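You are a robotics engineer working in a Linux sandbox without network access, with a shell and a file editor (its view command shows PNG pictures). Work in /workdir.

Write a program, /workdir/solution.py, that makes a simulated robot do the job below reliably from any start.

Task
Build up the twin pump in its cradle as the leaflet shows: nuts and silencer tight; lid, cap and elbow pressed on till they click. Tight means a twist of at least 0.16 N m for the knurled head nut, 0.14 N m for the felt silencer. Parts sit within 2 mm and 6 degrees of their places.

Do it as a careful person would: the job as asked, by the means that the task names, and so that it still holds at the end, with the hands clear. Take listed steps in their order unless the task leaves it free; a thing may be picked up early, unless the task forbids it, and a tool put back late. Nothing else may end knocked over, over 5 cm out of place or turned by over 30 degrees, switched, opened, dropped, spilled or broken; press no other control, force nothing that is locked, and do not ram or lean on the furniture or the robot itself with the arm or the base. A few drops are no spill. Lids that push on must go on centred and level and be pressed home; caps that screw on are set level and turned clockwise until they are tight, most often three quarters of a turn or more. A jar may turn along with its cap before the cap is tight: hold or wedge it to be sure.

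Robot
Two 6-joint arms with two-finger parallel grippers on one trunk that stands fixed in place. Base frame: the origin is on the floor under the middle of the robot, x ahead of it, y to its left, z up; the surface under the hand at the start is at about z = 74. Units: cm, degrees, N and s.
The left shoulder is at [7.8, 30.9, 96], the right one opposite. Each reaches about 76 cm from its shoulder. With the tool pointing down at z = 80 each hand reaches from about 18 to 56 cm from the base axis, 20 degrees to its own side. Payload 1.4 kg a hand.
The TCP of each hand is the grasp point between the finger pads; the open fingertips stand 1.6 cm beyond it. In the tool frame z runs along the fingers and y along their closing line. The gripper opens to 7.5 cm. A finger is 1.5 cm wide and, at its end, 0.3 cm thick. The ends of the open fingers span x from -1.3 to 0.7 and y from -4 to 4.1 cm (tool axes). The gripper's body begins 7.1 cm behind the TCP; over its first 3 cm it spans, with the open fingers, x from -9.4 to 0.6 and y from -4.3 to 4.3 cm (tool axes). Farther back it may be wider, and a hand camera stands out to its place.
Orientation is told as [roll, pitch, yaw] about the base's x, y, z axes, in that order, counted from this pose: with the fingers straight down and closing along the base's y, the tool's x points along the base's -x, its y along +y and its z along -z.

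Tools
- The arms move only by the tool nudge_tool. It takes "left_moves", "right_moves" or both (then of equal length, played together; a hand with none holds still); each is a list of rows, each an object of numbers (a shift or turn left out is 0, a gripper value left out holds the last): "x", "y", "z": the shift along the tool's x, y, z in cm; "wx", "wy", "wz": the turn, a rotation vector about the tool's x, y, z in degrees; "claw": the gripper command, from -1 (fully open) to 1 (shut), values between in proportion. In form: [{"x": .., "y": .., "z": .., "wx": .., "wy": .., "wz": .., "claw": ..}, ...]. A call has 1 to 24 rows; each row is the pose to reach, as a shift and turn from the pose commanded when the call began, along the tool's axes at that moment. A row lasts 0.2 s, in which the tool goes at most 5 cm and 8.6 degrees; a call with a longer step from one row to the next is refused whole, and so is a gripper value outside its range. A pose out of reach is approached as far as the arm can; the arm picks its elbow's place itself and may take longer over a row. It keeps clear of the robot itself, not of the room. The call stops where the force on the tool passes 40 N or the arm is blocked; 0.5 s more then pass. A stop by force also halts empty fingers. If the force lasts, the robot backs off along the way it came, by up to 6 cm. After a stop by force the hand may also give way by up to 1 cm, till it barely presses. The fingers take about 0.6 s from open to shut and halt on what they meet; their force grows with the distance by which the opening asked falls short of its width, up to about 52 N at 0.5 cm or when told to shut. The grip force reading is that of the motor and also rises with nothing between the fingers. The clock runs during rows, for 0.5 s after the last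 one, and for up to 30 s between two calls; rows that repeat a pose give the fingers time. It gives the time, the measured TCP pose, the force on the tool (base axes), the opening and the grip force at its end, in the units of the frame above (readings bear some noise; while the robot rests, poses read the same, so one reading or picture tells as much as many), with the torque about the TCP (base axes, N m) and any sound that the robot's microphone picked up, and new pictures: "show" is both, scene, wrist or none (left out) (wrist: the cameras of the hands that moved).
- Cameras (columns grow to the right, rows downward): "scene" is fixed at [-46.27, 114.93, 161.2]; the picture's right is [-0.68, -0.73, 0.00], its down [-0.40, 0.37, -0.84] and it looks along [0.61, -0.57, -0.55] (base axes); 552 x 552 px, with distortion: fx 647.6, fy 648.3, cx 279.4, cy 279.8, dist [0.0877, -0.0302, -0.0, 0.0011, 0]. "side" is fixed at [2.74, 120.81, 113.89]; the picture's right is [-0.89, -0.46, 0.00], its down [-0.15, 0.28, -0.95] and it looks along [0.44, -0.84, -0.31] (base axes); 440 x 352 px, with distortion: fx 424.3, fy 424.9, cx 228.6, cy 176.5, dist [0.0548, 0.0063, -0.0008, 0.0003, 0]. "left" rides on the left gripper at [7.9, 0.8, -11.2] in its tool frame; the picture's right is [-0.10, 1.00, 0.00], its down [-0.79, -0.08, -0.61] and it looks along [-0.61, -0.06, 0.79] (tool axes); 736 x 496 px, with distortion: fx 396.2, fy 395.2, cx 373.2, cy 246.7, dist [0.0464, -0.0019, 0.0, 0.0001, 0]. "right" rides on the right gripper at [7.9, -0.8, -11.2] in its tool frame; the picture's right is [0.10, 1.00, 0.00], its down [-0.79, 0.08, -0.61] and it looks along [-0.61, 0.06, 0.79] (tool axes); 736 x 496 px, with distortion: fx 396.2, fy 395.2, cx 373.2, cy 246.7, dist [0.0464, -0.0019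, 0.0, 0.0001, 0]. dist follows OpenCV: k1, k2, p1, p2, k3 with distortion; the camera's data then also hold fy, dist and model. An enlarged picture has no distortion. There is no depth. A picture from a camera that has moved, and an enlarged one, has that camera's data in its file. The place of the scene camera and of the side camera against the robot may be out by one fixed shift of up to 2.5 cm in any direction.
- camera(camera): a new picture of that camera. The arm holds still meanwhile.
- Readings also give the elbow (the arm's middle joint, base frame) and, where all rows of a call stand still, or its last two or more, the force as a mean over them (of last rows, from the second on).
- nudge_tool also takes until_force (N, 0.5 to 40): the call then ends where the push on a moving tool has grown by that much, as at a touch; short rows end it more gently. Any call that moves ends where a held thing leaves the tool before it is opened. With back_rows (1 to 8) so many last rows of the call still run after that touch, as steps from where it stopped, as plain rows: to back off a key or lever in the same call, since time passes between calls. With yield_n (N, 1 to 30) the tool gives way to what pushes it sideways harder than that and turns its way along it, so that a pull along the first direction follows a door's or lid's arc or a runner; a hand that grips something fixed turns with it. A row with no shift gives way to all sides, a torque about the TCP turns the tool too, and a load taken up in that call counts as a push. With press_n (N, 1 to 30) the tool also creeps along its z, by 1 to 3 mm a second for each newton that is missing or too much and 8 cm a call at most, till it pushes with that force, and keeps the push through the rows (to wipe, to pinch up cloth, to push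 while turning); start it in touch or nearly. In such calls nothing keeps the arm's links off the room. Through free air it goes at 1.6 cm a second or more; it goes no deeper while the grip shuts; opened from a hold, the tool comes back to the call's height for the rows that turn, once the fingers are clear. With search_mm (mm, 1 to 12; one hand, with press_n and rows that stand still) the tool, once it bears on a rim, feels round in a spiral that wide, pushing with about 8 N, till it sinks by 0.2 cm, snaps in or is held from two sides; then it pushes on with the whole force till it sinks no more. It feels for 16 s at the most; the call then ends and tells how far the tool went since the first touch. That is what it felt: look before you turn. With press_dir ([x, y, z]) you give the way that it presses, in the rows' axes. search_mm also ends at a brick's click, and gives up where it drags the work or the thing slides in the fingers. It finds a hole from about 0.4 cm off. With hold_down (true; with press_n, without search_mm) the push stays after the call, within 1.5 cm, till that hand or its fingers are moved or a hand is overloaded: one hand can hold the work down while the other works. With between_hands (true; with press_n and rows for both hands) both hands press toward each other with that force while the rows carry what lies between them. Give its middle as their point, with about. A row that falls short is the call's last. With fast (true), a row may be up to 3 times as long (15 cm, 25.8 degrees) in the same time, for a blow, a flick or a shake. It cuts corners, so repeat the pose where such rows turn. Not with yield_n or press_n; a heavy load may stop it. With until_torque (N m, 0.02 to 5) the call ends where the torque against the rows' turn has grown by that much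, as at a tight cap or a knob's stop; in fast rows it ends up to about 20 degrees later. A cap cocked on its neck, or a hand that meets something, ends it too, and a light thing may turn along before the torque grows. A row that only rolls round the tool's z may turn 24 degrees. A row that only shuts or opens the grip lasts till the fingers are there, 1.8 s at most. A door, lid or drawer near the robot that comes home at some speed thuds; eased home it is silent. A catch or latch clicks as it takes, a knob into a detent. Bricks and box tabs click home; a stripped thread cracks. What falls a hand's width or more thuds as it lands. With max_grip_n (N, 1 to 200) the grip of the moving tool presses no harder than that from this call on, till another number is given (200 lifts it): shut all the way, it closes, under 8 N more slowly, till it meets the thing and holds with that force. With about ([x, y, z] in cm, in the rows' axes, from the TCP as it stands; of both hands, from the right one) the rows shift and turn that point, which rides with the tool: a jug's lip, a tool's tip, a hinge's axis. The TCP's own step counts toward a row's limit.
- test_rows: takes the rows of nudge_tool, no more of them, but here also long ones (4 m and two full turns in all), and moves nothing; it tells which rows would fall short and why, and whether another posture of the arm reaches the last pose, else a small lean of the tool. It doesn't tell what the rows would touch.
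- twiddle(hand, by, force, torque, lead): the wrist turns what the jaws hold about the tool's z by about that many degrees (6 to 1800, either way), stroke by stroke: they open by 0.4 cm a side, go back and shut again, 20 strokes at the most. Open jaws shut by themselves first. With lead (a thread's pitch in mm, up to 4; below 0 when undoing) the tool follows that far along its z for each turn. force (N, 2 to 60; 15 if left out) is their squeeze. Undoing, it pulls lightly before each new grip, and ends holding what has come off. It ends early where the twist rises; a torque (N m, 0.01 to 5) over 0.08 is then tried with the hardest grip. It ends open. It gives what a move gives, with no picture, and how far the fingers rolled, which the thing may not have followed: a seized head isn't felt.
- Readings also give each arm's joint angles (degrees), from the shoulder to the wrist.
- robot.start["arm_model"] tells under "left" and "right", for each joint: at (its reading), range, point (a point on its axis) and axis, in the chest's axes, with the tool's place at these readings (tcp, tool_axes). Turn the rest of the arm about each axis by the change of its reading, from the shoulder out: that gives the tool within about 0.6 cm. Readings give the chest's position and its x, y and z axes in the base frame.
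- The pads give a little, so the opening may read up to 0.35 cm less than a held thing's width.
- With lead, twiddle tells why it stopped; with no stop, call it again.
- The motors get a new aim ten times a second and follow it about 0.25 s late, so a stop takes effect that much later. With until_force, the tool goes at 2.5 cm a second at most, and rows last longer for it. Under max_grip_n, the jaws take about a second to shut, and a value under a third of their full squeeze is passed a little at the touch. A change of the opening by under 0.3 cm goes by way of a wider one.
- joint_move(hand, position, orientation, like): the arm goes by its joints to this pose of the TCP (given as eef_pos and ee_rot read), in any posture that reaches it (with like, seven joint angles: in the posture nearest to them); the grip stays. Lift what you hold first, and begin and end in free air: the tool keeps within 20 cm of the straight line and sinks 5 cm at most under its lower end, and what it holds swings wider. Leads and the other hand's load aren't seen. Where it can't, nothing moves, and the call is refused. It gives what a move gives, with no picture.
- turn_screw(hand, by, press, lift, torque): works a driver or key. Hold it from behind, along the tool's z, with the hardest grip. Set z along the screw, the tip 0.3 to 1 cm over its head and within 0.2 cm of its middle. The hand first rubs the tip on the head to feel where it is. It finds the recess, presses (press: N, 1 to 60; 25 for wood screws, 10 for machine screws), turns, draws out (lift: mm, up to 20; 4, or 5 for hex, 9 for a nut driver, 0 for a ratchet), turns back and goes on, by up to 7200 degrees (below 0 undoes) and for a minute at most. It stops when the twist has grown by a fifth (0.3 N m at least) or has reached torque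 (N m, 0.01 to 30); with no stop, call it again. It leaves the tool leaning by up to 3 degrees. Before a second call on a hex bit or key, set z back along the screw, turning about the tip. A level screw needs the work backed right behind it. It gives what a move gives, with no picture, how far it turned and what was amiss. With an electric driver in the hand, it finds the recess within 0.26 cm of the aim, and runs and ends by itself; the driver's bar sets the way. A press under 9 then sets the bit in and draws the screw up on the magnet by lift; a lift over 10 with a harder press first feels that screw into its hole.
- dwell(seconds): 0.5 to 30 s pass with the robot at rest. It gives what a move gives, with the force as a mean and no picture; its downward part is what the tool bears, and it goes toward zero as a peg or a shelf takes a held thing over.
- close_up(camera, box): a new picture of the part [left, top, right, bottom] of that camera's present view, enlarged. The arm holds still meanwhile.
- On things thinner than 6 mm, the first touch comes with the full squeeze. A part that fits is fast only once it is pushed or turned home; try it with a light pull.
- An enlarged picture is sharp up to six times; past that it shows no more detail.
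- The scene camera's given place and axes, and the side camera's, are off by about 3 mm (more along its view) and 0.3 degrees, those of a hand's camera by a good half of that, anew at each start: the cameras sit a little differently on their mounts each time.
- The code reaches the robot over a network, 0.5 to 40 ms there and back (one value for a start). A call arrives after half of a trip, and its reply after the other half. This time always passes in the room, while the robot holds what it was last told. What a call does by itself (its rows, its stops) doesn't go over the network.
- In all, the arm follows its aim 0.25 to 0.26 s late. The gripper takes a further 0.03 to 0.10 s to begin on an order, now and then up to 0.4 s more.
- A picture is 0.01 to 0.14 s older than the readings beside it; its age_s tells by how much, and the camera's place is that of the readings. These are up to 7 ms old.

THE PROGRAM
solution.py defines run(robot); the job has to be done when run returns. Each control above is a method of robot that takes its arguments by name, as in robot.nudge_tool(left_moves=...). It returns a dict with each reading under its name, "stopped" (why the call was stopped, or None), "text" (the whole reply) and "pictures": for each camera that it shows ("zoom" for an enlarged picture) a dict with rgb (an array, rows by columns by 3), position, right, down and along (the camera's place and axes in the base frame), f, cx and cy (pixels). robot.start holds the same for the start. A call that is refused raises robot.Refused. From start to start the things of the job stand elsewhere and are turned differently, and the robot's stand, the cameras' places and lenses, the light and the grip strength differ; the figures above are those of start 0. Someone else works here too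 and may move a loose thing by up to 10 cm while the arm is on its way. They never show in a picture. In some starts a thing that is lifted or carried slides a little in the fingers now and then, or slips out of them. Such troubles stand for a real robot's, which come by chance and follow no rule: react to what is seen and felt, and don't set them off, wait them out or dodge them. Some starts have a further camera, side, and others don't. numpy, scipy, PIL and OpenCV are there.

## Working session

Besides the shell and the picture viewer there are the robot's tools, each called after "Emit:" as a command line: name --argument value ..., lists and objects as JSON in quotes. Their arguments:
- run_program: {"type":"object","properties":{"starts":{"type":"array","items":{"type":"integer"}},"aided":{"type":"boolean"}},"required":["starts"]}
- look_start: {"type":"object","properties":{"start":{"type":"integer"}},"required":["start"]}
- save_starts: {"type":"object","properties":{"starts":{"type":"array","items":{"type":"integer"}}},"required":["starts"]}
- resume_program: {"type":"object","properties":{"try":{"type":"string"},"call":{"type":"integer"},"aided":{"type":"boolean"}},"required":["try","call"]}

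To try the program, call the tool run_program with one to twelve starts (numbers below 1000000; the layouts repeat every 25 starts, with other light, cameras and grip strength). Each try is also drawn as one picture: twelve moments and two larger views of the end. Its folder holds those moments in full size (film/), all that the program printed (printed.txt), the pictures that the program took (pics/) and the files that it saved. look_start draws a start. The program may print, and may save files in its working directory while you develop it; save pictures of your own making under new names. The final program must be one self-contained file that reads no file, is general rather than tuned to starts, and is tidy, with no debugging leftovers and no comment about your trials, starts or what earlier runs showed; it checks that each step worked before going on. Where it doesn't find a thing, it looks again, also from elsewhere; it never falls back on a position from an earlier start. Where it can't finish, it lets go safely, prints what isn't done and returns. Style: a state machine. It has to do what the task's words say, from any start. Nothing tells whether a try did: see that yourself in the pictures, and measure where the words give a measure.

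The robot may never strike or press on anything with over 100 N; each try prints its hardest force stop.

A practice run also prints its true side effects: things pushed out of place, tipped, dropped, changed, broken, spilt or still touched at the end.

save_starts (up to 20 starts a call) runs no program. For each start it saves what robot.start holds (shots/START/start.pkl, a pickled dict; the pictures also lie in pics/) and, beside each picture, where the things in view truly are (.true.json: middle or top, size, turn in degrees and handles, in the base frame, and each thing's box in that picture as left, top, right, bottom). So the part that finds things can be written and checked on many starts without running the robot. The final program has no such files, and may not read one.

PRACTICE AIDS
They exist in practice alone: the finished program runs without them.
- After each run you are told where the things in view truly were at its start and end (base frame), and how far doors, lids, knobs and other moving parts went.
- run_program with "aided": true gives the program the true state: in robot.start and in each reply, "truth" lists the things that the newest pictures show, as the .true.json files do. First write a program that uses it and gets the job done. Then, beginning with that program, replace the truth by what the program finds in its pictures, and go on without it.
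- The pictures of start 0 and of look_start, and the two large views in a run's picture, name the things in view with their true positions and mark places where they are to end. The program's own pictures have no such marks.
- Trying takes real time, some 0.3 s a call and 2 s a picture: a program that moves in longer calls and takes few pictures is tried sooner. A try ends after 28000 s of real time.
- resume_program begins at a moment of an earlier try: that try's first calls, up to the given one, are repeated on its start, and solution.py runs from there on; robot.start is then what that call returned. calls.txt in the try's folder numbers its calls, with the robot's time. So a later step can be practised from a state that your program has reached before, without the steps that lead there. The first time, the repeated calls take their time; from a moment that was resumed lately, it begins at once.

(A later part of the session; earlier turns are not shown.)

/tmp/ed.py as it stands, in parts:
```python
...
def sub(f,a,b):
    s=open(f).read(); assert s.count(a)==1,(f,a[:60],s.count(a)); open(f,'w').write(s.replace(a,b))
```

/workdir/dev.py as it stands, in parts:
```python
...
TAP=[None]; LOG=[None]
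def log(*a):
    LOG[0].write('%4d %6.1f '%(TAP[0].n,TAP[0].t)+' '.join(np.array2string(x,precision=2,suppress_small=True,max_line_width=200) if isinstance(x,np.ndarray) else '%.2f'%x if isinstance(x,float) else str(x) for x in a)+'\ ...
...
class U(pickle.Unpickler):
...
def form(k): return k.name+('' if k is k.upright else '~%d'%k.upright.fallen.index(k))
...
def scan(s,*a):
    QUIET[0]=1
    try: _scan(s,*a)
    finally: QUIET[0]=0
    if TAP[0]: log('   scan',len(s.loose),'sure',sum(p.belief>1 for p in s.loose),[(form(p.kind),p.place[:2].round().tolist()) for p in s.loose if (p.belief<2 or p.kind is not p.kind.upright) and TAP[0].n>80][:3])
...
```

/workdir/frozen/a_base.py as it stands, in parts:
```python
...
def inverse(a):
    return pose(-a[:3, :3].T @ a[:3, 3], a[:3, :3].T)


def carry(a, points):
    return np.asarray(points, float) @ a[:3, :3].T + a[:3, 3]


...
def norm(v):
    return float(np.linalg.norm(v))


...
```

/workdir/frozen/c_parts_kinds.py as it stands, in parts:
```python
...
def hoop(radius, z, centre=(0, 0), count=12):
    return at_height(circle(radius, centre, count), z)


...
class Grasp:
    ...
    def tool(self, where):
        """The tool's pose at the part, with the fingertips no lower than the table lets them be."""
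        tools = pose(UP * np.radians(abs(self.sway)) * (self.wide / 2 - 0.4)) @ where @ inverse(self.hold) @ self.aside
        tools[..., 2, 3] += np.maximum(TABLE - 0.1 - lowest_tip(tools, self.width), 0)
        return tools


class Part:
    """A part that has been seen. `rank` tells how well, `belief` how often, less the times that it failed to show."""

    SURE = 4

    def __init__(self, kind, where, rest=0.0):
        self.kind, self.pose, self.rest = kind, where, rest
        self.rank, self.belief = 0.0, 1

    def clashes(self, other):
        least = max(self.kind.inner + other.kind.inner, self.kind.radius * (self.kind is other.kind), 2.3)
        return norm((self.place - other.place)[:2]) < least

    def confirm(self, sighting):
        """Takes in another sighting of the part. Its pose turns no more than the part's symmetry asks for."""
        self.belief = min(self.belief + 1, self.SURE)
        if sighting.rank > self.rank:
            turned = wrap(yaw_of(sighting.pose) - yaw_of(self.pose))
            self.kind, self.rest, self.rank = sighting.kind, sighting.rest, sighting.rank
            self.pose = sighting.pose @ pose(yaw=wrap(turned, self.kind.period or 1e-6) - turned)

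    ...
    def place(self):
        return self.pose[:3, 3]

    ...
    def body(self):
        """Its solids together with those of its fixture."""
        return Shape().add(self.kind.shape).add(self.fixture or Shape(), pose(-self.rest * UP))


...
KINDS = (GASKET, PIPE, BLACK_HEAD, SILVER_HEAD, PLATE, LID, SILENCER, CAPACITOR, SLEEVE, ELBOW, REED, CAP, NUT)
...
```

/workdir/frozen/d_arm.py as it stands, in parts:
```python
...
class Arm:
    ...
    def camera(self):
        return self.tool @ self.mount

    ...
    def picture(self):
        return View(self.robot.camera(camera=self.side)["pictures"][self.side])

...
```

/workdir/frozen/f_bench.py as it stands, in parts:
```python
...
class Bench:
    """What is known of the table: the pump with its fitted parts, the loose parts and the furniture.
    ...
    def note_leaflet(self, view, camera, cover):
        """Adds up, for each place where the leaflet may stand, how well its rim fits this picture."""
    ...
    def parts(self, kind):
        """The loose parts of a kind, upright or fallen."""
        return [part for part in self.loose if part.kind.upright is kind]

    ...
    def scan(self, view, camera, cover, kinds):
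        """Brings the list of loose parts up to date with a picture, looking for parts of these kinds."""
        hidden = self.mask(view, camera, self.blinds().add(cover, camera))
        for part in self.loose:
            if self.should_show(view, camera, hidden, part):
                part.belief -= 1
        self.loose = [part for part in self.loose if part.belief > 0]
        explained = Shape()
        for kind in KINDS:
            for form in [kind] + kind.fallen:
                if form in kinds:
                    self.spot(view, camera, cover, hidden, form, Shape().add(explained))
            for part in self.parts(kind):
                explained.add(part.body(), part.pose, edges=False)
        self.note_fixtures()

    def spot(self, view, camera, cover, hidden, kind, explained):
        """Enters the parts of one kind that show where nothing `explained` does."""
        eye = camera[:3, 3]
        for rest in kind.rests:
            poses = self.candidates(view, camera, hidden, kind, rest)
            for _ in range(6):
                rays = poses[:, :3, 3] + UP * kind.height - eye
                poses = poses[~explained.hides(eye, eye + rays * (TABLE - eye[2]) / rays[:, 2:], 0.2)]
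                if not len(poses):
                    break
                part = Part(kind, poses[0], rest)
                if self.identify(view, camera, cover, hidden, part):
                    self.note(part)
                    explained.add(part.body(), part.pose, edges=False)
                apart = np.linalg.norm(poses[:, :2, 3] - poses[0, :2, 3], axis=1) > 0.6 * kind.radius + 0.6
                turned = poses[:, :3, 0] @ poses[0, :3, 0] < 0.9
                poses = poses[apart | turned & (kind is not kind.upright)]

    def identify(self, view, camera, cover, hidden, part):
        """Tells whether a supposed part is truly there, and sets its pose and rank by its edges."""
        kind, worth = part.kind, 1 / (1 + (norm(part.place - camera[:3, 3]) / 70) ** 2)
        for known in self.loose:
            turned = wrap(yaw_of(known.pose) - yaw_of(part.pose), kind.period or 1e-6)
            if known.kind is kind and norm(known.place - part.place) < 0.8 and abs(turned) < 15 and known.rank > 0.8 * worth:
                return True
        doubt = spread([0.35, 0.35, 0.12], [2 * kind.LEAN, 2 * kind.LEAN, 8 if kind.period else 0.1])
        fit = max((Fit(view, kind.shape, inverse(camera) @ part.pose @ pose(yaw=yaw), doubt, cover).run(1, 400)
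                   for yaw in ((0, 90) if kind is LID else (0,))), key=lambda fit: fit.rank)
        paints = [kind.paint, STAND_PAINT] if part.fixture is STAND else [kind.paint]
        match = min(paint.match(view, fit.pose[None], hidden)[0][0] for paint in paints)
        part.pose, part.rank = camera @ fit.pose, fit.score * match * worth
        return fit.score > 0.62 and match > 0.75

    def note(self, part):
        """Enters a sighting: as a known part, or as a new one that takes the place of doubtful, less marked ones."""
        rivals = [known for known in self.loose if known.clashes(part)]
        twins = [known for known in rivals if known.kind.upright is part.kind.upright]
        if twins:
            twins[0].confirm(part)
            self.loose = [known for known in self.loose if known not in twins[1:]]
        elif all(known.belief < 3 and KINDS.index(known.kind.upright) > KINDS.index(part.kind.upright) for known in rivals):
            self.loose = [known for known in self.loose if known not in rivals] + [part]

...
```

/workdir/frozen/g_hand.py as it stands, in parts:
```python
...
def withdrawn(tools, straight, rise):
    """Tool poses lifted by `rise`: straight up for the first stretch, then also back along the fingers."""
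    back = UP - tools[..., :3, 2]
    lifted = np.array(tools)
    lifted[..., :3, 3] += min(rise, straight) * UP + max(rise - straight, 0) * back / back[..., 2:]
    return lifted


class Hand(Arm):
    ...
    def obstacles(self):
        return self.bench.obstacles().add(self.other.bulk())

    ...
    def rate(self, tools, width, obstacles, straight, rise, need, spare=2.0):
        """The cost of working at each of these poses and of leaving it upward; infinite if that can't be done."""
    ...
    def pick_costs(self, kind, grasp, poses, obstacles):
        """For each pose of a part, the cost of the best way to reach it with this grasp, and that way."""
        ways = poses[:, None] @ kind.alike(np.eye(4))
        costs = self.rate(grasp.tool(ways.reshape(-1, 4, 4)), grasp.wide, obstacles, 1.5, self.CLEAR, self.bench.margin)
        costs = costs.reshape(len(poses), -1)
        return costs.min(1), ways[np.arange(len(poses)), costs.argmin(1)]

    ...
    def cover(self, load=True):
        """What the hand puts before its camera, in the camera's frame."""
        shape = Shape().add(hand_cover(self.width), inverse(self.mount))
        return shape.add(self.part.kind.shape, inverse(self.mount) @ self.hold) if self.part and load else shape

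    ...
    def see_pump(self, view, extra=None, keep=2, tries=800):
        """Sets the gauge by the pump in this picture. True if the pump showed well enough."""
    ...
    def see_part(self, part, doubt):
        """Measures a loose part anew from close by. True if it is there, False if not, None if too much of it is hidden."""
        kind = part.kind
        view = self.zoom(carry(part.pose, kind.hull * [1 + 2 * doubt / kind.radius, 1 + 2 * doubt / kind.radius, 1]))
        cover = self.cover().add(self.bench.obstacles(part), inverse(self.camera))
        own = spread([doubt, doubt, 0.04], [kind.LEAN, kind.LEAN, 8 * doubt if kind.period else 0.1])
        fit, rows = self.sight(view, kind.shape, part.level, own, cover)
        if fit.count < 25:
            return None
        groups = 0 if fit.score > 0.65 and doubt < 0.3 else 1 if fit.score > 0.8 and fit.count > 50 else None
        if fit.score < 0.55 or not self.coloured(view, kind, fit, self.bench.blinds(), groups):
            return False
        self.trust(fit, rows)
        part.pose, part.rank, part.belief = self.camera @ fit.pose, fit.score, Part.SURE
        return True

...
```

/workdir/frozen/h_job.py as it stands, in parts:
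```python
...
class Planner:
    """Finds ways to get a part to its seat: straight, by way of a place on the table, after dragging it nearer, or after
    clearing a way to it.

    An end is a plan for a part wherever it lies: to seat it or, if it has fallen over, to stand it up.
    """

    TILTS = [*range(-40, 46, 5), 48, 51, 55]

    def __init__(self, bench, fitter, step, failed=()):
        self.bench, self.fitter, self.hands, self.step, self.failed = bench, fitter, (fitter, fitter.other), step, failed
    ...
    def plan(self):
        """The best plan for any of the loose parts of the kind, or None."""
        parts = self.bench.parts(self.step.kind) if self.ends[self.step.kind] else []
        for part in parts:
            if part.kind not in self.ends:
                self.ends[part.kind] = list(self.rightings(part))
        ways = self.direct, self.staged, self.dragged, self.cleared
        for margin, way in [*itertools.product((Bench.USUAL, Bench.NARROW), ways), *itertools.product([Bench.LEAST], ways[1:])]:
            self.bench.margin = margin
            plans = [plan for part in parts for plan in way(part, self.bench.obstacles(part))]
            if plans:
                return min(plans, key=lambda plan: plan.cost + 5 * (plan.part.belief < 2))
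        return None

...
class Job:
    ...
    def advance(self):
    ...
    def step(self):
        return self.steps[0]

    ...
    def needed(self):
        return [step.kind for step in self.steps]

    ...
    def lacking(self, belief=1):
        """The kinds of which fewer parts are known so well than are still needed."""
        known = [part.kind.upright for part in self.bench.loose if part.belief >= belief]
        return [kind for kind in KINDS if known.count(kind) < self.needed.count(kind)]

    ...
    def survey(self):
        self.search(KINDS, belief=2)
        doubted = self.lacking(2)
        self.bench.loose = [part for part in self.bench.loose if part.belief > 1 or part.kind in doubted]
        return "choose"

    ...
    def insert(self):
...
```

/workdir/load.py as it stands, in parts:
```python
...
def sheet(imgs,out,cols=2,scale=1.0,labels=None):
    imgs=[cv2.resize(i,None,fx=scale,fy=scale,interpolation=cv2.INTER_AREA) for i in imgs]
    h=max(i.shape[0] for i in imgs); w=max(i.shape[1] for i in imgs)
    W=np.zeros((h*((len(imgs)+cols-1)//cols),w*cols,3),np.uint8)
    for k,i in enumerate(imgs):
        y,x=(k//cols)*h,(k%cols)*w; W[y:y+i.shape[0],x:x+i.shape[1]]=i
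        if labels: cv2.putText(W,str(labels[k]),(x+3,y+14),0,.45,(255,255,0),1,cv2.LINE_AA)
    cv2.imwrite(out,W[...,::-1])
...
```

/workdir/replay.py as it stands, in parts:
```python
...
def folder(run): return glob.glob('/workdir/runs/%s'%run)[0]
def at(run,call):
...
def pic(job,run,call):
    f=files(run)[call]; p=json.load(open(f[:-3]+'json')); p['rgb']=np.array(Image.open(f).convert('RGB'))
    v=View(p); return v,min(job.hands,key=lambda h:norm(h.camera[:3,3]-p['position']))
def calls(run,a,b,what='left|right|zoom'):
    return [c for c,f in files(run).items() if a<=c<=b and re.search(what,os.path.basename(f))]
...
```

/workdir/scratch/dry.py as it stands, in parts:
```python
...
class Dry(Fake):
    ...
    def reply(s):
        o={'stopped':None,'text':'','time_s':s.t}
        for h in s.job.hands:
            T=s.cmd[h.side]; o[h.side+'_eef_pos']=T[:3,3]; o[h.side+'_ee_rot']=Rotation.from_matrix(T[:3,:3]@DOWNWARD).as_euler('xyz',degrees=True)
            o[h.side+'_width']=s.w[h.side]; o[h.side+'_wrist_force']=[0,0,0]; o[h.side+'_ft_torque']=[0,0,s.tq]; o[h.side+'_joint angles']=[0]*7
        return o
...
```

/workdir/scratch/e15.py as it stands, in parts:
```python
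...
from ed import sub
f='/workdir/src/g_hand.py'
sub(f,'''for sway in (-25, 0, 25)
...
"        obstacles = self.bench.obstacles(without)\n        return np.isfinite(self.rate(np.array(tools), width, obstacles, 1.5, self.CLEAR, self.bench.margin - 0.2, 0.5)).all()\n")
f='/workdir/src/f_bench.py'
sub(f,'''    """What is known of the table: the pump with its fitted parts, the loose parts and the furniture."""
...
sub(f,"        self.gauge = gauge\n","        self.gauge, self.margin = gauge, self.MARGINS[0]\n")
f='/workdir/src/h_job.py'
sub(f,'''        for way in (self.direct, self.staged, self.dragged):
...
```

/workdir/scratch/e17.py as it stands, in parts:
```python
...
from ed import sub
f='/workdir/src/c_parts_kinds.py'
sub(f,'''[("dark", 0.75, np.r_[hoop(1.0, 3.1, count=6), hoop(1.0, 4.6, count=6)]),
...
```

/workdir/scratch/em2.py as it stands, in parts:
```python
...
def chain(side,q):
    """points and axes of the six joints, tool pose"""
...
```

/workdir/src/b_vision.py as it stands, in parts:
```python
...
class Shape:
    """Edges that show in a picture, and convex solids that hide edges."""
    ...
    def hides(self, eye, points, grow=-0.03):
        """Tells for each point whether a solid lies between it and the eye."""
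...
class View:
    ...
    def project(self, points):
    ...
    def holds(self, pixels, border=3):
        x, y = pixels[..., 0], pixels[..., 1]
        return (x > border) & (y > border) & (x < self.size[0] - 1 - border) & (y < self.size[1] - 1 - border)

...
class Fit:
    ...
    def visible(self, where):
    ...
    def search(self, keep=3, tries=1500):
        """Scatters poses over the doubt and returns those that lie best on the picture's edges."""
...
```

View /workdir/tmp.png

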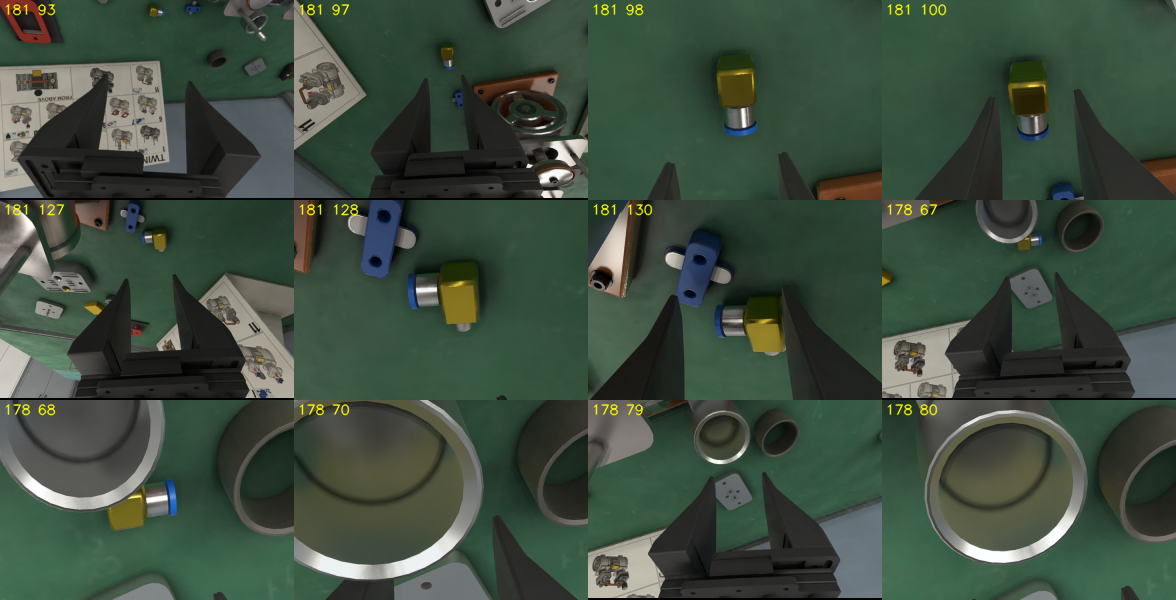

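```bash
cd /workdir && ./py - <<'E'
import sys; sys.path.insert(0,'tools')
from ed import sub
sub('src/g_hand.py','''        costs = self.rate(grasp.tool(ways.reshape(-1, 4, 4)), grasp.wide, obstacles, 1.5, self.CLEAR, self.bench.margin)
''','''        tools = grasp.tool(ways.reshape(-1, 4, 4))
        costs = self.rate(tools, grasp.wide, obstacles, 1.5, self.CLEAR, self.bench.margin)
        if len(poses) == 1 and np.isfinite(costs.min()):
            eyes = (withdrawn(tools, 1.5, self.CLEAR) @ self.mount)[:, :3, 3]
            marks = carry(poses[0], hoop(0.7 * kind.radius, 0.7 * kind.height, count=4))
            costs += 6 * np.mean([obstacles.hides(mark, eyes) for mark in marks], 0) ** 2
''')
sub('src/g_hand.py','''        if fit.count < 25:
            return None
''','''        in_sight, in_all = (len(Fit(view, kind.shape, fit.guess, own, each).visible(fit.guess)[0]) for each in (cover, None))
        if fit.count < 25 or in_sight < 0.35 * in_all and fit.score < 0.7:
            return None
''')
sub('src/h_job.py','self.direct, self.staged, self.dragged, self.cleared','self.direct, self.staged, self.cleared, self.dragged')
s=open('src/h_job.py').read().replace('''straight, by way of a place on the table, after dragging it nearer, or after
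    clearing a way to it.''','''straight, by way of a place on the table, after clearing a way to it, or
    after dragging it nearer.'''); open('src/h_job.py','w').write(s)
E
cat > scratch/dry2.py <<'E'
"""dry run from a saved survey"""
from dry import *
import dev, sys
for run in sys.argv[1:]:
    d=glob.glob('/workdir/runs/*_start%s'%run)[-1]
    f=d+'/survey.pkl'
    r=Dry(0); dev.TAP[0]=r; job=dev.U(open(f,'rb')).load(); dev.TAP[0]=None
    r.job=job
    for h in job.hands: h.aim=h.joints.copy(); h.friction=Arm.FRICTION.copy(); h.sag=np.zeros(6)
    r.cmd={h.side:h.chain.tool(h.aim) for h in job.hands}; t0=time.process_time()
    job.search=lambda *a:None; job.mishaps=(Trouble,r.Refused); out=[]; n0=len(job.bench.loose); lack=[k.name for k in job.lacking(2)]
    try:
        while job.state:
            if job.state=='approach' and (job.plan.then!='bring' or job.bench.margin<.2):
                p=job.plan; out.append('%s%s:%s%s%d%s%s'%('' if p.part.kind is job.step.kind else 'CLEAR-',p.then[0],p.part.kind.name[:4],p.hand.side[0].upper(),p.grasp.tilt,'/m%.2f'%job.bench.margin if job.bench.margin<.2 else '','/s%d'%p.grasp.sway if p.grasp.sway else ''))
            job.advance()
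    except Exception: traceback.print_exc()
    print('==',run,n0,lack,'fitted',len(job.bench.fitted),' '.join(out),'cpu %.0f'%(time.process_time()-t0),flush=True)
E
cat > scratch/dry2_pre.py <<'E'
E
sed -i 's/^def log(\*a):/def log(*a):\n    if not LOG[0]: return/; s/^    with open(.creep.txt.*$//' dev.py
(./py scratch/dry2.py 175 176 177 178 179 180 > /tmp/d1.txt 2>&1 &  ./py scratch/dry2.py 181 182 183 184 185 190 > /tmp/d2.txt 2>&1; wait); cat /tmp/d1.txt /tmp/d2.txt | cut -c1-400 | uniq | head -60
```

```text
Traceback (most recent call last):
  File "/workdir/scratch/dry2.py", line 7, in <module>
    r=Dry(0); dev.TAP[0]=r; job=dev.U(open(f,'rb')).load(); dev.TAP[0]=None
                                ~~~~~~~~~~~~~~~~~~~~~~~~^^
AttributeError: Can't get attribute 'Refused' on <module '__main__' from '/workdir/scratch/dry2.py'>
Traceback (most recent call last):
  File "/workdir/scratch/dry2.py", line 7, in <module>
    r=Dry(0); dev.TAP[0]=r; job=dev.U(open(f,'rb')).load(); dev.TAP[0]=None
                                ~~~~~~~~~~~~~~~~~~~~~~~~^^
AttributeError: Can't get attribute 'Refused' on <module '__main__' from '/workdir/scratch/dry2.py'>
```

```bash
cd /workdir && rm scratch/dry2_pre.py; sed -i 's/^import dev, sys/import dev, sys\nRefused=Dry.Refused/' scratch/dry2.py
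(./py scratch/dry2.py 175 176 177 178 179 180 > /tmp/d1.txt 2>&1 &  ./py scratch/dry2.py 181 182 183 184 185 190 > /tmp/d2.txt 2>&1; wait); cat /tmp/d1.txt /tmp/d2.txt | cut -c1-400 | uniq | head -60
```

```text
Traceback (most recent call last):
  File "/workdir/scratch/dry2.py", line 17, in <module>
    job.advance()
    ~~~~~~~~~~~^^
  File "/workdir/src/h_job.py", line 215, in advance
    self.state = getattr(self, self.state)()
                 ~~~~~~~~~~~~~~~~~~~~~~~~~^^
  File "/workdir/src/h_job.py", line 357, in approach
    hand.travel(hand.joints_for(withdrawn(plan.grasp.tool(part.level), 1.5, Hand.CLEAR)), plan.grasp.wide)
    ~~~~~~~~~~~^^^^^^^^^^^^^^^^^^^^^^^^^^^^^^^^^^^^^^^^^^^^^^^^^^^^^^^^^^^^^^^^^^^^^^^^^^^^^^^^^^^^^^^^^^^
  File "/workdir/src/g_hand.py", line 52, in travel
    self.grip(width)
    ~~~~~~~~~^^^^^^^
  File "/workdir/dev.py", line 33, in new
    r=old(s,*a,**k); after(s,r,*a,**k); return r
                     ~~~~~^^^^^^^^^^^^
  File "/workdir/dev.py", line 50, in <lambda>
    wrapm(Arm,'grip',lambda s,r,w,*a,**k: log('   grip',float(w),'->',s.width,s.reply[s.side+'_finger_force']))
                                                                              ~~~~~~~^^^^^^^^^^^^^^^^^^^^^^^^
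KeyError: 'left_finger_force'
== 175 20 [] fitted 0 s:capaL25 cpu 2
Traceback (most recent call last):
  File "/workdir/scratch/dry2.py", line 17, in <module>
    job.advance()
    ~~~~~~~~~~~^^
  File "/workdir/src/h_job.py", line 215, in advance
    self.state = getattr(self, self.state)()
                 ~~~~~~~~~~~~~~~~~~~~~~~~~^^
  File "/workdir/src/h_job.py", line 357, in approach
    hand.travel(hand.joints_for(withdrawn(plan.grasp.tool(part.level), 1.5, Hand.CLEAR)), plan.grasp.wide)
    ~~~~~~~~~~~^^^^^^^^^^^^^^^^^^^^^^^^^^^^^^^^^^^^^^^^^^^^^^^^^^^^^^^^^^^^^^^^^^^^^^^^^^^^^^^^^^^^^^^^^^^
  File "/workdir/src/g_hand.py", line 52, in travel
    self.grip(width)
    ~~~~~~~~~^^^^^^^
  File "/workdir/dev.py", line 33, in new
    r=old(s,*a,**k); after(s,r,*a,**k); return r
                     ~~~~~^^^^^^^^^^^^
  File "/workdir/dev.py", line 50, in <lambda>
    wrapm(Arm,'grip',lambda s,r,w,*a,**k: log('   grip',float(w),'->',s.width,s.reply[s.side+'_finger_force']))
                                                                              ~~~~~~~^^^^^^^^^^^^^^^^^^^^^^^^
KeyError: 'left_finger_force'
== 176 20 [] fitted 0  cpu 0
Traceback (most recent call last):
  File "/workdir/scratch/dry2.py", line 17, in <module>
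    job.advance()
    ~~~~~~~~~~~^^
  File "/workdir/src/h_job.py", line 215, in advance
    self.state = getattr(self, self.state)()
                 ~~~~~~~~~~~~~~~~~~~~~~~~~^^
  File "/workdir/src/h_job.py", line 357, in approach
    hand.travel(hand.joints_for(withdrawn(plan.grasp.tool(part.level), 1.5, Hand.CLEAR)), plan.grasp.wide)
    ~~~~~~~~~~~^^^^^^^^^^^^^^^^^^^^^^^^^^^^^^^^^^^^^^^^^^^^^^^^^^^^^^^^^^^^^^^^^^^^^^^^^^^^^^^^^^^^^^^^^^^
  File "/workdir/src/g_hand.py", line 52, in travel
    self.grip(width)
    ~~~~~~~~~^^^^^^^
  File "/workdir/dev.py", line 33, in new
    r=old(s,*a,**k); after(s,r,*a,**k); return r
                     ~~~~~^^^^^^^^^^^^
  File "/workdir/dev.py", line 50, in <lambda>
    wrapm(Arm,'grip',lambda s,r,w,*a,**k: log('   grip',float(w),'->',s.width,s.reply[s.side+'_finger_force']))
```

```bash
cd /workdir && sed -i "s/o\[h.side+'_width'\]=s.w\[h.side\];/o[h.side+'_width']=s.w[h.side]; o[h.side+'_finger_force']=0;/" scratch/dry.py
(./py scratch/dry2.py 175 176 177 178 179 180 > /tmp/d1.txt 2>&1 &  ./py scratch/dry2.py 181 182 183 184 185 190 > /tmp/d2.txt 2>&1; wait); cat /tmp/d1.txt /tmp/d2.txt | cut -c1-400 | uniq | head -30
```

```text
The pump is built up.
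== 175 20 [] fitted 20 s:capaL25 s:sleeL25 s:valvR5 s:gaskR10 s:silvR0 d:nutL55 s:nutL45 s:elboL10 cpu 36
The pump is built up.
== 176 20 [] fitted 20 s:capL45 s:reedL35 s:gaskR20 s:gaskL30 s:blacL40 s:silvR0 s:nutR0 s:nutR0 s:pipeL-20 cpu 37
The pump is built up.
== 177 20 [] fitted 20 s:capaL45 s:lidR0 s:sleeL30 s:valvL25 s:gaskR15 s:blacL5 s:silvR0 cpu 32
The pump is built up.
== 178 20 [] fitted 20 s:capaL35 s:lidR25 s:capL25 d:valvL30 d:valvL40 d:valvL30 s:valvL15 s:gaskR15 d:blacL60 d:blacL50 s:blacL48 s:silvR0 s:elboL-30/s7 s:pipeL-15 cpu 68
The pump is built up.
== 179 20 [] fitted 20 s:sleeL30 s:reedR0 s:gaskR10 s:blacL35 s:silvR5 s:nutR40 cpu 28
The pump is built up.
== 180 20 [] fitted 20 s:lidL30 s:capL35 s:sleeL30 s:gaskL25 s:gaskR20 d:blacL50 s:blacL48 s:silvR30 s:nutL-10 s:nutL-20 s:pipeL-20 cpu 44
choose: no cap can be found and taken
Not done: cap, sleeve, sleeve, valve plate, valve plate, reed valve, reed valve, gasket, gasket, black head, silver head, nut, nut, nut, nut, elbow, silencer, pipe
== 181 19 ['cap'] fitted 2 s:lidR0 cpu 4
The pump is built up.
== 182 20 [] fitted 20 s:capaL30 s:sleeL35 s:valvL35 s:reedL20 s:reedL30 s:gaskR15 s:blacL45 s:silvR0 s:nutR35 cpu 36
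The pump is built up.
== 183 20 [] fitted 20 s:capaR35 s:lidR35/s8 s:capR30 s:gaskL0 s:gaskR51 d:blacR50 d:blacL55 d:blacL60 d:blacR40 d:blacR40 s:blacL40 s:silvR20 s:nutL20 s:pipeR-20 cpu 75
The pump is built up.
== 184 20 [] fitted 20 s:capaL40 s:sleeR15 s:valvR40 d:valvL40 s:valvL45 s:reedR0 s:reedL-25/s8 s:gaskR15 d:blacL30 d:blacL30 s:silvL0 cpu 50
The pump is built up.
== 185 20 [] fitted 20 s:capaL25 s:capL30 s:sleeL25 CLEAR-s:sileL0 s:reedL-15 s:gaskR5 s:blacL45 s:silvR0 s:nutR0 cpu 31
The pump is built up.
== 190 20 [] fitted 20 s:capaL30 s:sleeL30 s:gaskR15 d:blacL45 d:blacL45 d:blacL30 s:silvR20 s:elboL-35/m-0.25 cpu 72
```

```bash
cd /workdir && cat > scratch/c1.py <<'E'
from replay import *
run='033_start181'; job=at(run,93); print([(form(p.kind),p.place[:2].round().tolist(),p.belief) for p in job.bench.loose])
ims=[];lab=[]
for c in calls(run,30,93)[:12]:
    j=at(run,c); v,h=pic(j,run,c); ims.append(v.rgb); lab.append(c)
sheet(ims,'tmp.png',4,.45,lab)
E
./py scratch/c1.py; grep scan runs/033_start181/log.txt | head -30 | awk '{printf "%s:%s/%s ",$1,$4,$6}'
```

```text
[('silver head', [42.0, -2.0], 4), ('lid', [47.0, -13.0], 3), ('reed valve', [49.0, -31.0], 4), ('nut', [50.0, -7.0], 4), ('valve plate', [36.0, -19.0], 3), ('reed valve', [51.0, 13.0], 4), ('nut', [32.0, 5.0], 4), ('gasket', [56.0, -21.0], 4), ('pipe', [28.0, 22.0], 4), ('capacitor', [35.0, 57.0], 4), ('sleeve', [30.0, 35.0], 4), ('gasket', [40.0, 63.0], 4), ('black head', [71.0, 63.0], 4), ('valve plate', [70.0, 45.0], 4), ('sleeve', [65.0, 26.0], 4), ('nut', [48.0, 42.0], 4), ('nut', [51.0, 71.0], 4), ('elbow', [51.0, 3.0], 3), ('silencer', [22.0, 41.0], 2)]
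30:4/0 32:7/1 35:8/5 38:12/5 42:15/7 44:15/9 46:17/9 48:17/11 50:17/13 52:17/14 54:18/14 56:18/15 58:18/16 61:18/17 63:19/17 65:19/18 67:19/18 70:19/18 73:19/18 75:19/18 77:20/18 79:20/19 81:20/19 83:20/19 86:20/19 89:20/19 91:20/19 93:20/19 97:19/19 119:20/20 
```

View /workdir/tmp.png

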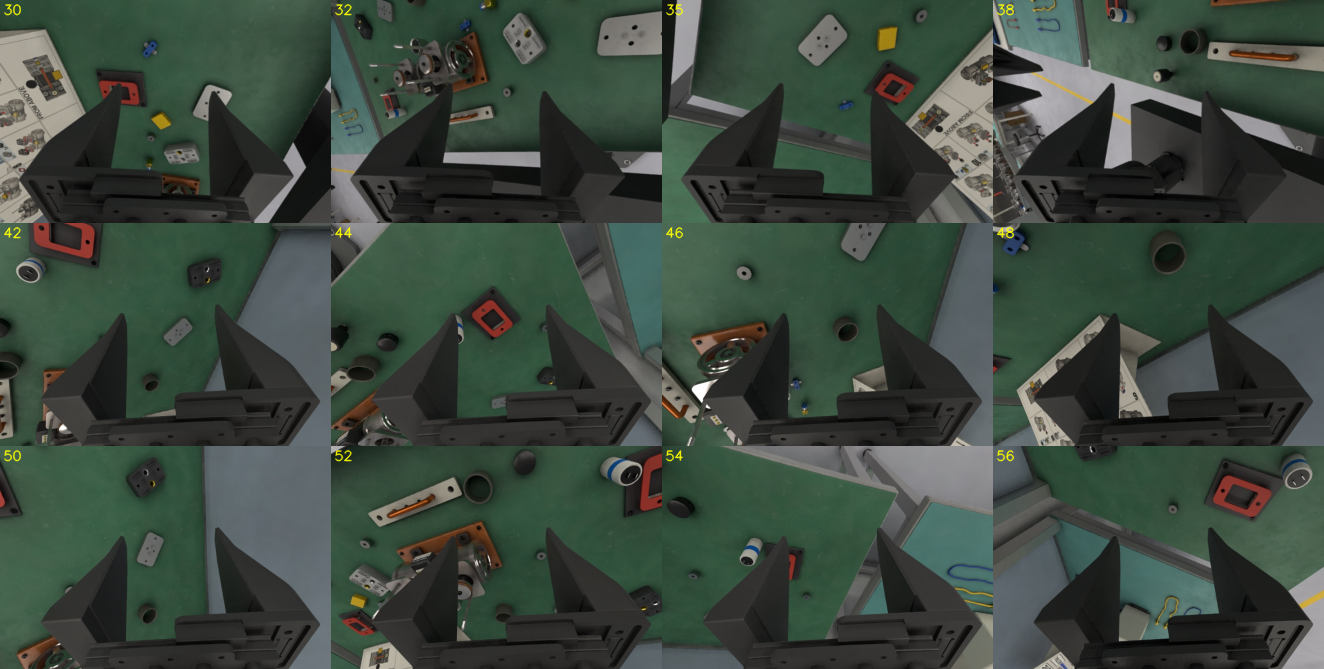

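```bash
cd /workdir && cat > scratch/c2.py <<'E'
from replay import *
run='033_start181'; job=at(run,28); B=job.bench; P0=np.array([29,42,74])
old=Bench.identify
def ident(s,view,camera,cover,hidden,part):
    p=part.place.copy(); r=old(s,view,camera,cover,hidden,part)
    if norm(p-P0)<5: print('    id',part.kind.name,p[:2].round(1),r,round(part.rank*(1+(norm(part.place-camera[:3,3])/70)**2),2))
    return r
Bench.identify=ident
for c in calls(run,30,93):
    j=at(run,c); v,h0=pic(j,run,c); h=job.hands[j.hands.index(h0)]; h.joints,h.aim,h.width=h0.joints,h0.aim,h0.width
    h.see_pump(v); B.note_leaflet(v,h.camera,h.cover()); B.scan(v,h.camera,h.cover(),job.needed)
    s=carry(inverse(h.camera),P0[None]); vis=s[0,2]>3 and v.holds(v.project(s))[0]
    if vis: print(c,round(norm(s)),[(form(p.kind),p.place[:2].round(1).tolist(),p.belief) for p in B.loose if norm(p.place-P0)<5])
E
./py scratch/c2.py
```

```text
32 71 []
    id capacitor [29.8 38.3] False 0.3
    id capacitor [29.8 40.1] False 0.41
    id cap [28.9 43.7] True 0.93
38 47 [('cap', [29.2, 44.1], 1)]
    id capacitor [33.4 40.1] False 0.14
    id capacitor [31.9 41.3] False 0.17
    id capacitor [27.1 43.7] False 0.08
    id capacitor [28.9 43.1] False 0.21
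    id sleeve [27.4 45.2] False 0.14
    id sleeve [27.7 42.8] False 0.09
    id cap [28.3 44.6] True 0.94
44 47 [('cap', [28.7, 44.4], 2)]
    id capacitor [28.  37.2] False 0.05
    id capacitor [29.2 43.2] True 0.56
52 35 [('capacitor', [28.8, 43.4], 1)]
    id nut [27.4 46.2] False 0.14
    id nut [28.6 45.9] False 0.15
54 48 [('capacitor', [28.8, 43.4], 1)]
    id capacitor [28.3 44. ] False 0.17
58 38 [('capacitor', [28.8, 43.4], 1)]
61 76 [('capacitor', [28.8, 43.4], 1)]
63 66 [('capacitor', [28.8, 43.4], 1)]
65 63 [('capacitor', [28.8, 43.4], 1)]
70 71 [('capacitor', [28.8, 43.4], 1)]
    id capacitor [25.  39.1] False 0.21
    id capacitor [26.5 39.1] False 0.06
    id sleeve [29.2 38.5] False 0.09
77 47 [('capacitor', [28.8, 43.4], 1)]
    id capacitor [26.2 37.9] False 0.09
    id capacitor [25.9 43.9] False 0.29
    id capacitor [27.7 44.2] False 0.31
    id capacitor [27.7 38.2] False 0.14
79 34 [('capacitor', [28.8, 43.4], 1)]
```

```bash
cd /workdir && ./py - <<'E'
import sys; sys.path.insert(0,'tools')
from ed import sub
sub('src/f_bench.py','''        """Brings the list of loose parts up to date with a picture, looking for parts of these kinds."""''','''        """Brings the list of loose parts up to date with a picture. `kinds` has an entry for each part to be found."""''')
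sub('src/f_bench.py','''            for form in [kind] + kind.fallen:
                if form in kinds:
                    self.spot(view, camera, cover, hidden, form, Shape().add(explained))
            for part in self.parts(kind):
                explained.add(part.body(), part.pose, edges=False)
''','''            sighted = [part for form in [kind] + kind.fallen if form in kinds
                       for part in self.spot(view, camera, cover, hidden, form, Shape().add(explained))]
            known = sorted(self.parts(kind), key=lambda part: (-part.belief, -part.clarity))
            for surplus in known[kinds.count(kind):]:
                surplus.belief = min(surplus.belief, 2)
            for part in sighted + known[:kinds.count(kind)]:
                if part.belief > 1 or part in sighted and part.clarity > 0.62:
                    explained.add(part.body(), part.pose, edges=False)
''')
sub('src/f_bench.py','''        """Enters the parts of one kind that show where nothing `explained` does."""''','''        """Enters and yields the parts of one kind that show where nothing `explained` does."""''')
sub('src/f_bench.py','''                    explained.add(part.body(), part.pose, edges=False)
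                apart =''','''                    explained.add(part.body(), part.pose, edges=False)
                    yield part
                apart =''')
sub('src/f_bench.py','''        part.pose, part.rank = camera @ fit.pose, fit.score * match * worth
''','''        part.pose, part.clarity, part.rank = camera @ fit.pose, fit.score * match, fit.score * match * worth
''')
sub('src/f_bench.py','''that takes the place of doubtful, less marked ones."""''','''that takes the place of less likely ones."""''')
sub('src/f_bench.py','''        elif all(known.belief < 3 and KINDS.index(known.kind.upright) > KINDS.index(part.kind.upright) for known in rivals):''','''        elif all(part.outweighs(known) for known in rivals):''')
sub('src/c_parts_kinds.py','''    """A part that has been seen. `rank` tells how well, `belief` how often, less the times that it failed to show."""
''','''    """A part that has been seen.

    `clarity` tells how plainly it showed, `rank` how exact its pose is, and `belief` how often it showed, less the
    times that it failed to.
    """
''')
sub('src/c_parts_kinds.py','self.rank, self.belief = 0.0, 1','self.clarity, self.rank, self.belief = 0.0, 0.0, 1')
sub('src/c_parts_kinds.py','''    def confirm(self, sighting):''','''    def outweighs(self, other):
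        """Tells whether this is likelier than another part at its place. Kinds with more marks have the edge."""
        edge = 0.12 * np.sign(KINDS.index(other.kind.upright) - KINDS.index(self.kind.upright))
        return other.belief < 3 and self.clarity + edge > other.clarity

    def confirm(self, sighting):''')
sub('src/c_parts_kinds.py','''        self.belief = min(self.belief + 1, self.SURE)
''','''        self.belief, self.clarity = min(self.belief + 1, self.SURE), max(self.clarity, sighting.clarity)
''')
E
cat > scratch/surv.py <<'E'
"""replays surveys offline, optionally with a colour cast: surv.py SEED runs"""
from replay import *
Part.clarity=0.8
seed=int(sys.argv[1])
for run in sys.argv[2:]:
    run=os.path.basename(glob.glob('/workdir/runs/*_start'+run)[-1]); L=open(folder(run)+'/log.txt').read()
    a=int(re.search(r'(\d+) +[\d.]+ SURVEY',L).group(1)); m=re.search(r'(\d+) +[\d.]+ CHOOSE',L); b=int(m.group(1)) if m else 9999
    job=at(run,a); B=job.bench; rng=np.random.default_rng(seed+int(run[-3:])); cast=[(np.exp(rng.normal(size=3)*.04+rng.normal()*.12),np.exp(rng.normal()*.12)) for _ in range(2)]
    done=None; cs=calls(run,a+1,b); cl={}
    for c in cs:
        j=at(run,c); v,h0=pic(j,run,c); k=j.hands.index(h0); h=job.hands[k]; h.joints,h.aim,h.width=h0.joints,h0.aim,h0.width
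        if seed:
            I=v.rgb*cast[k][0]; g=I.mean(2,keepdims=True); v.rgb=(g+(I-g)*cast[k][1]).clip(0,255).astype(np.uint8)
        h.see_pump(v); B.note_leaflet(v,h.camera,h.cover()); B.scan(v,h.camera,h.cover(),job.needed)
        if not job.lacking(2) and done is None: done=cs.index(c)+1
    print(run,len(cs),'done',done,'lack1',[k.name for k in job.lacking(1)],'lack2',[k.name for k in job.lacking(2)],'extra',[(p.kind.name,p.belief,round(float(p.clarity),2)) for p in B.loose if len(B.parts(p.kind))>job.needed.count(p.kind) and p.belief<3],'min',min((round(float(p.clarity),2),p.kind.name) for p in B.loose),flush=True)
E
(./py scratch/surv.py 0 175 176 177 178 179 180 153 158 160 > /tmp/d1.txt 2>&1 &  ./py scratch/surv.py 0 181 182 183 184 185 190 165 170 173 > /tmp/d2.txt 2>&1; wait); cat /tmp/d1.txt /tmp/d2.txt | cut -c1-300 | head -30
```

```text
033_start175 16 done 16 lack1 [] lack2 [] extra [] min (0.71, 'sleeve')
033_start176 16 done 16 lack1 [] lack2 [] extra [] min (0.72, 'elbow')
033_start177 16 done 16 lack1 [] lack2 [] extra [] min (0.79, 'elbow')
033_start178 15 done 15 lack1 [] lack2 [] extra [] min (0.83, 'sleeve')
033_start179 15 done 14 lack1 [] lack2 [] extra [] min (0.72, 'elbow')
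033_start180 16 done 14 lack1 [] lack2 [] extra [] min (0.76, 'nut')
032_start153 13 done 13 lack1 [] lack2 [] extra [] min (0.72, 'elbow')
032_start158 28 done 17 lack1 [] lack2 [] extra [] min (0.74, 'elbow')
032_start160 13 done None lack1 [] lack2 ['capacitor'] extra [] min (0.77, 'elbow')
033_start181 28 done 22 lack1 [] lack2 [] extra [] min (0.74, 'elbow')
033_start182 15 done 15 lack1 [] lack2 [] extra [] min (0.72, 'elbow')
033_start183 28 done 28 lack1 [] lack2 [] extra [('nut', 1, 0.61)] min (0.61, 'nut')
033_start184 23 done 22 lack1 [] lack2 [] extra [] min (0.78, 'elbow')
033_start185 13 done 13 lack1 [] lack2 [] extra [('capacitor', 2, 0.92), ('capacitor', 1, 0.65)] min (0.65, 'capacitor')
033_start190 14 done 14 lack1 [] lack2 [] extra [] min (0.79, 'elbow')
032_start165 24 done 20 lack1 [] lack2 [] extra [] min (0.77, 'elbow')
032_start170 28 done None lack1 ['capacitor'] lack2 ['capacitor'] extra [] min (0.8, 'elbow')
032_start173 14 done None lack1 [] lack2 ['elbow'] extra [] min (0.74, 'sleeve')
```

```bash
cd /workdir && ls && ls runs && wc -l src/*.py && cat tools/build.sh tools/freeze.sh && cat solution.py | head -40
```

```text
__pycache__
dev.py
devlib.py
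frozen
kin.py
load.py
mon.txt
pics
protos.py
py
replay.py
runs
scratch
shots
solution.py
src
start0
tmp.png
tmp2.png
tools
032_start153
032_start158
032_start160
032_start165
032_start170
032_start173
033_start175
033_start176
033_start177
033_start178
033_start179
033_start180
033_start181
033_start182
033_start183
033_start184
033_start185
033_start190
   118 src/a_base.py
   420 src/b_vision.py
   174 src/c_parts.py
   276 src/c_parts_kinds.py
   376 src/d_arm.py
    97 src/e_route.py
   228 src/f_bench.py
   527 src/g_hand.py
   594 src/h_job.py
  2810 total
#!/bin/sh
# builds the self-contained program into $1 (default solution.py)
cd /workdir
./py - "$@" <<'PY'
import glob,sys,re
parts=[open(f).read().strip('\n') for f in sorted(glob.glob('/workdir/src/*.py'))]
text='\n\n\n'.join(parts)+'\n'
text=re.sub(r'\n{4,}','\n\n\n',text)
out=sys.argv[1] if len(sys.argv)>1 else 'solution.py'
compile(text,out,'exec'); open(out,'w').write(text); print(out,len(text.split('\n')),'lines')
PY
#!/bin/bash
# freezes src for a dev batch and writes the dev stub
cd /workdir; rm -rf frozen STOP; cp -r src frozen
cat > solution.py <<'P'
import os, sys
sys.path[:0] = ['/workdir/scratch', '/workdir']
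os.environ['SRC'] = '/workdir/frozen'
from dev import *


def run(robot):
    dev_run(robot)
P
import os, sys
sys.path[:0] = ['/workdir/scratch', '/workdir']
os.environ['SRC'] = '/workdir/frozen'
from dev import *


def run(robot):
    start = int(os.getcwd().rpartition('start')[2])
    job = dev_run(robot, until=lambda j: j.state == 'choose')
    P(open('survey.pkl', 'wb')).dump(job)
    if start == 185:
        job.bench.loose = [p for p in job.bench.loose if p.kind is not REED or p.place[0] < 22]
        job.steps.remove([s for s in job.steps if s.kind is REED][0])
        pick_only(job, robot, REED)
    elif start in (190, 175, 176, 178, 180, 181, 195, 196, 198):
        pick_only(job, robot, ELBOW, 3)
```

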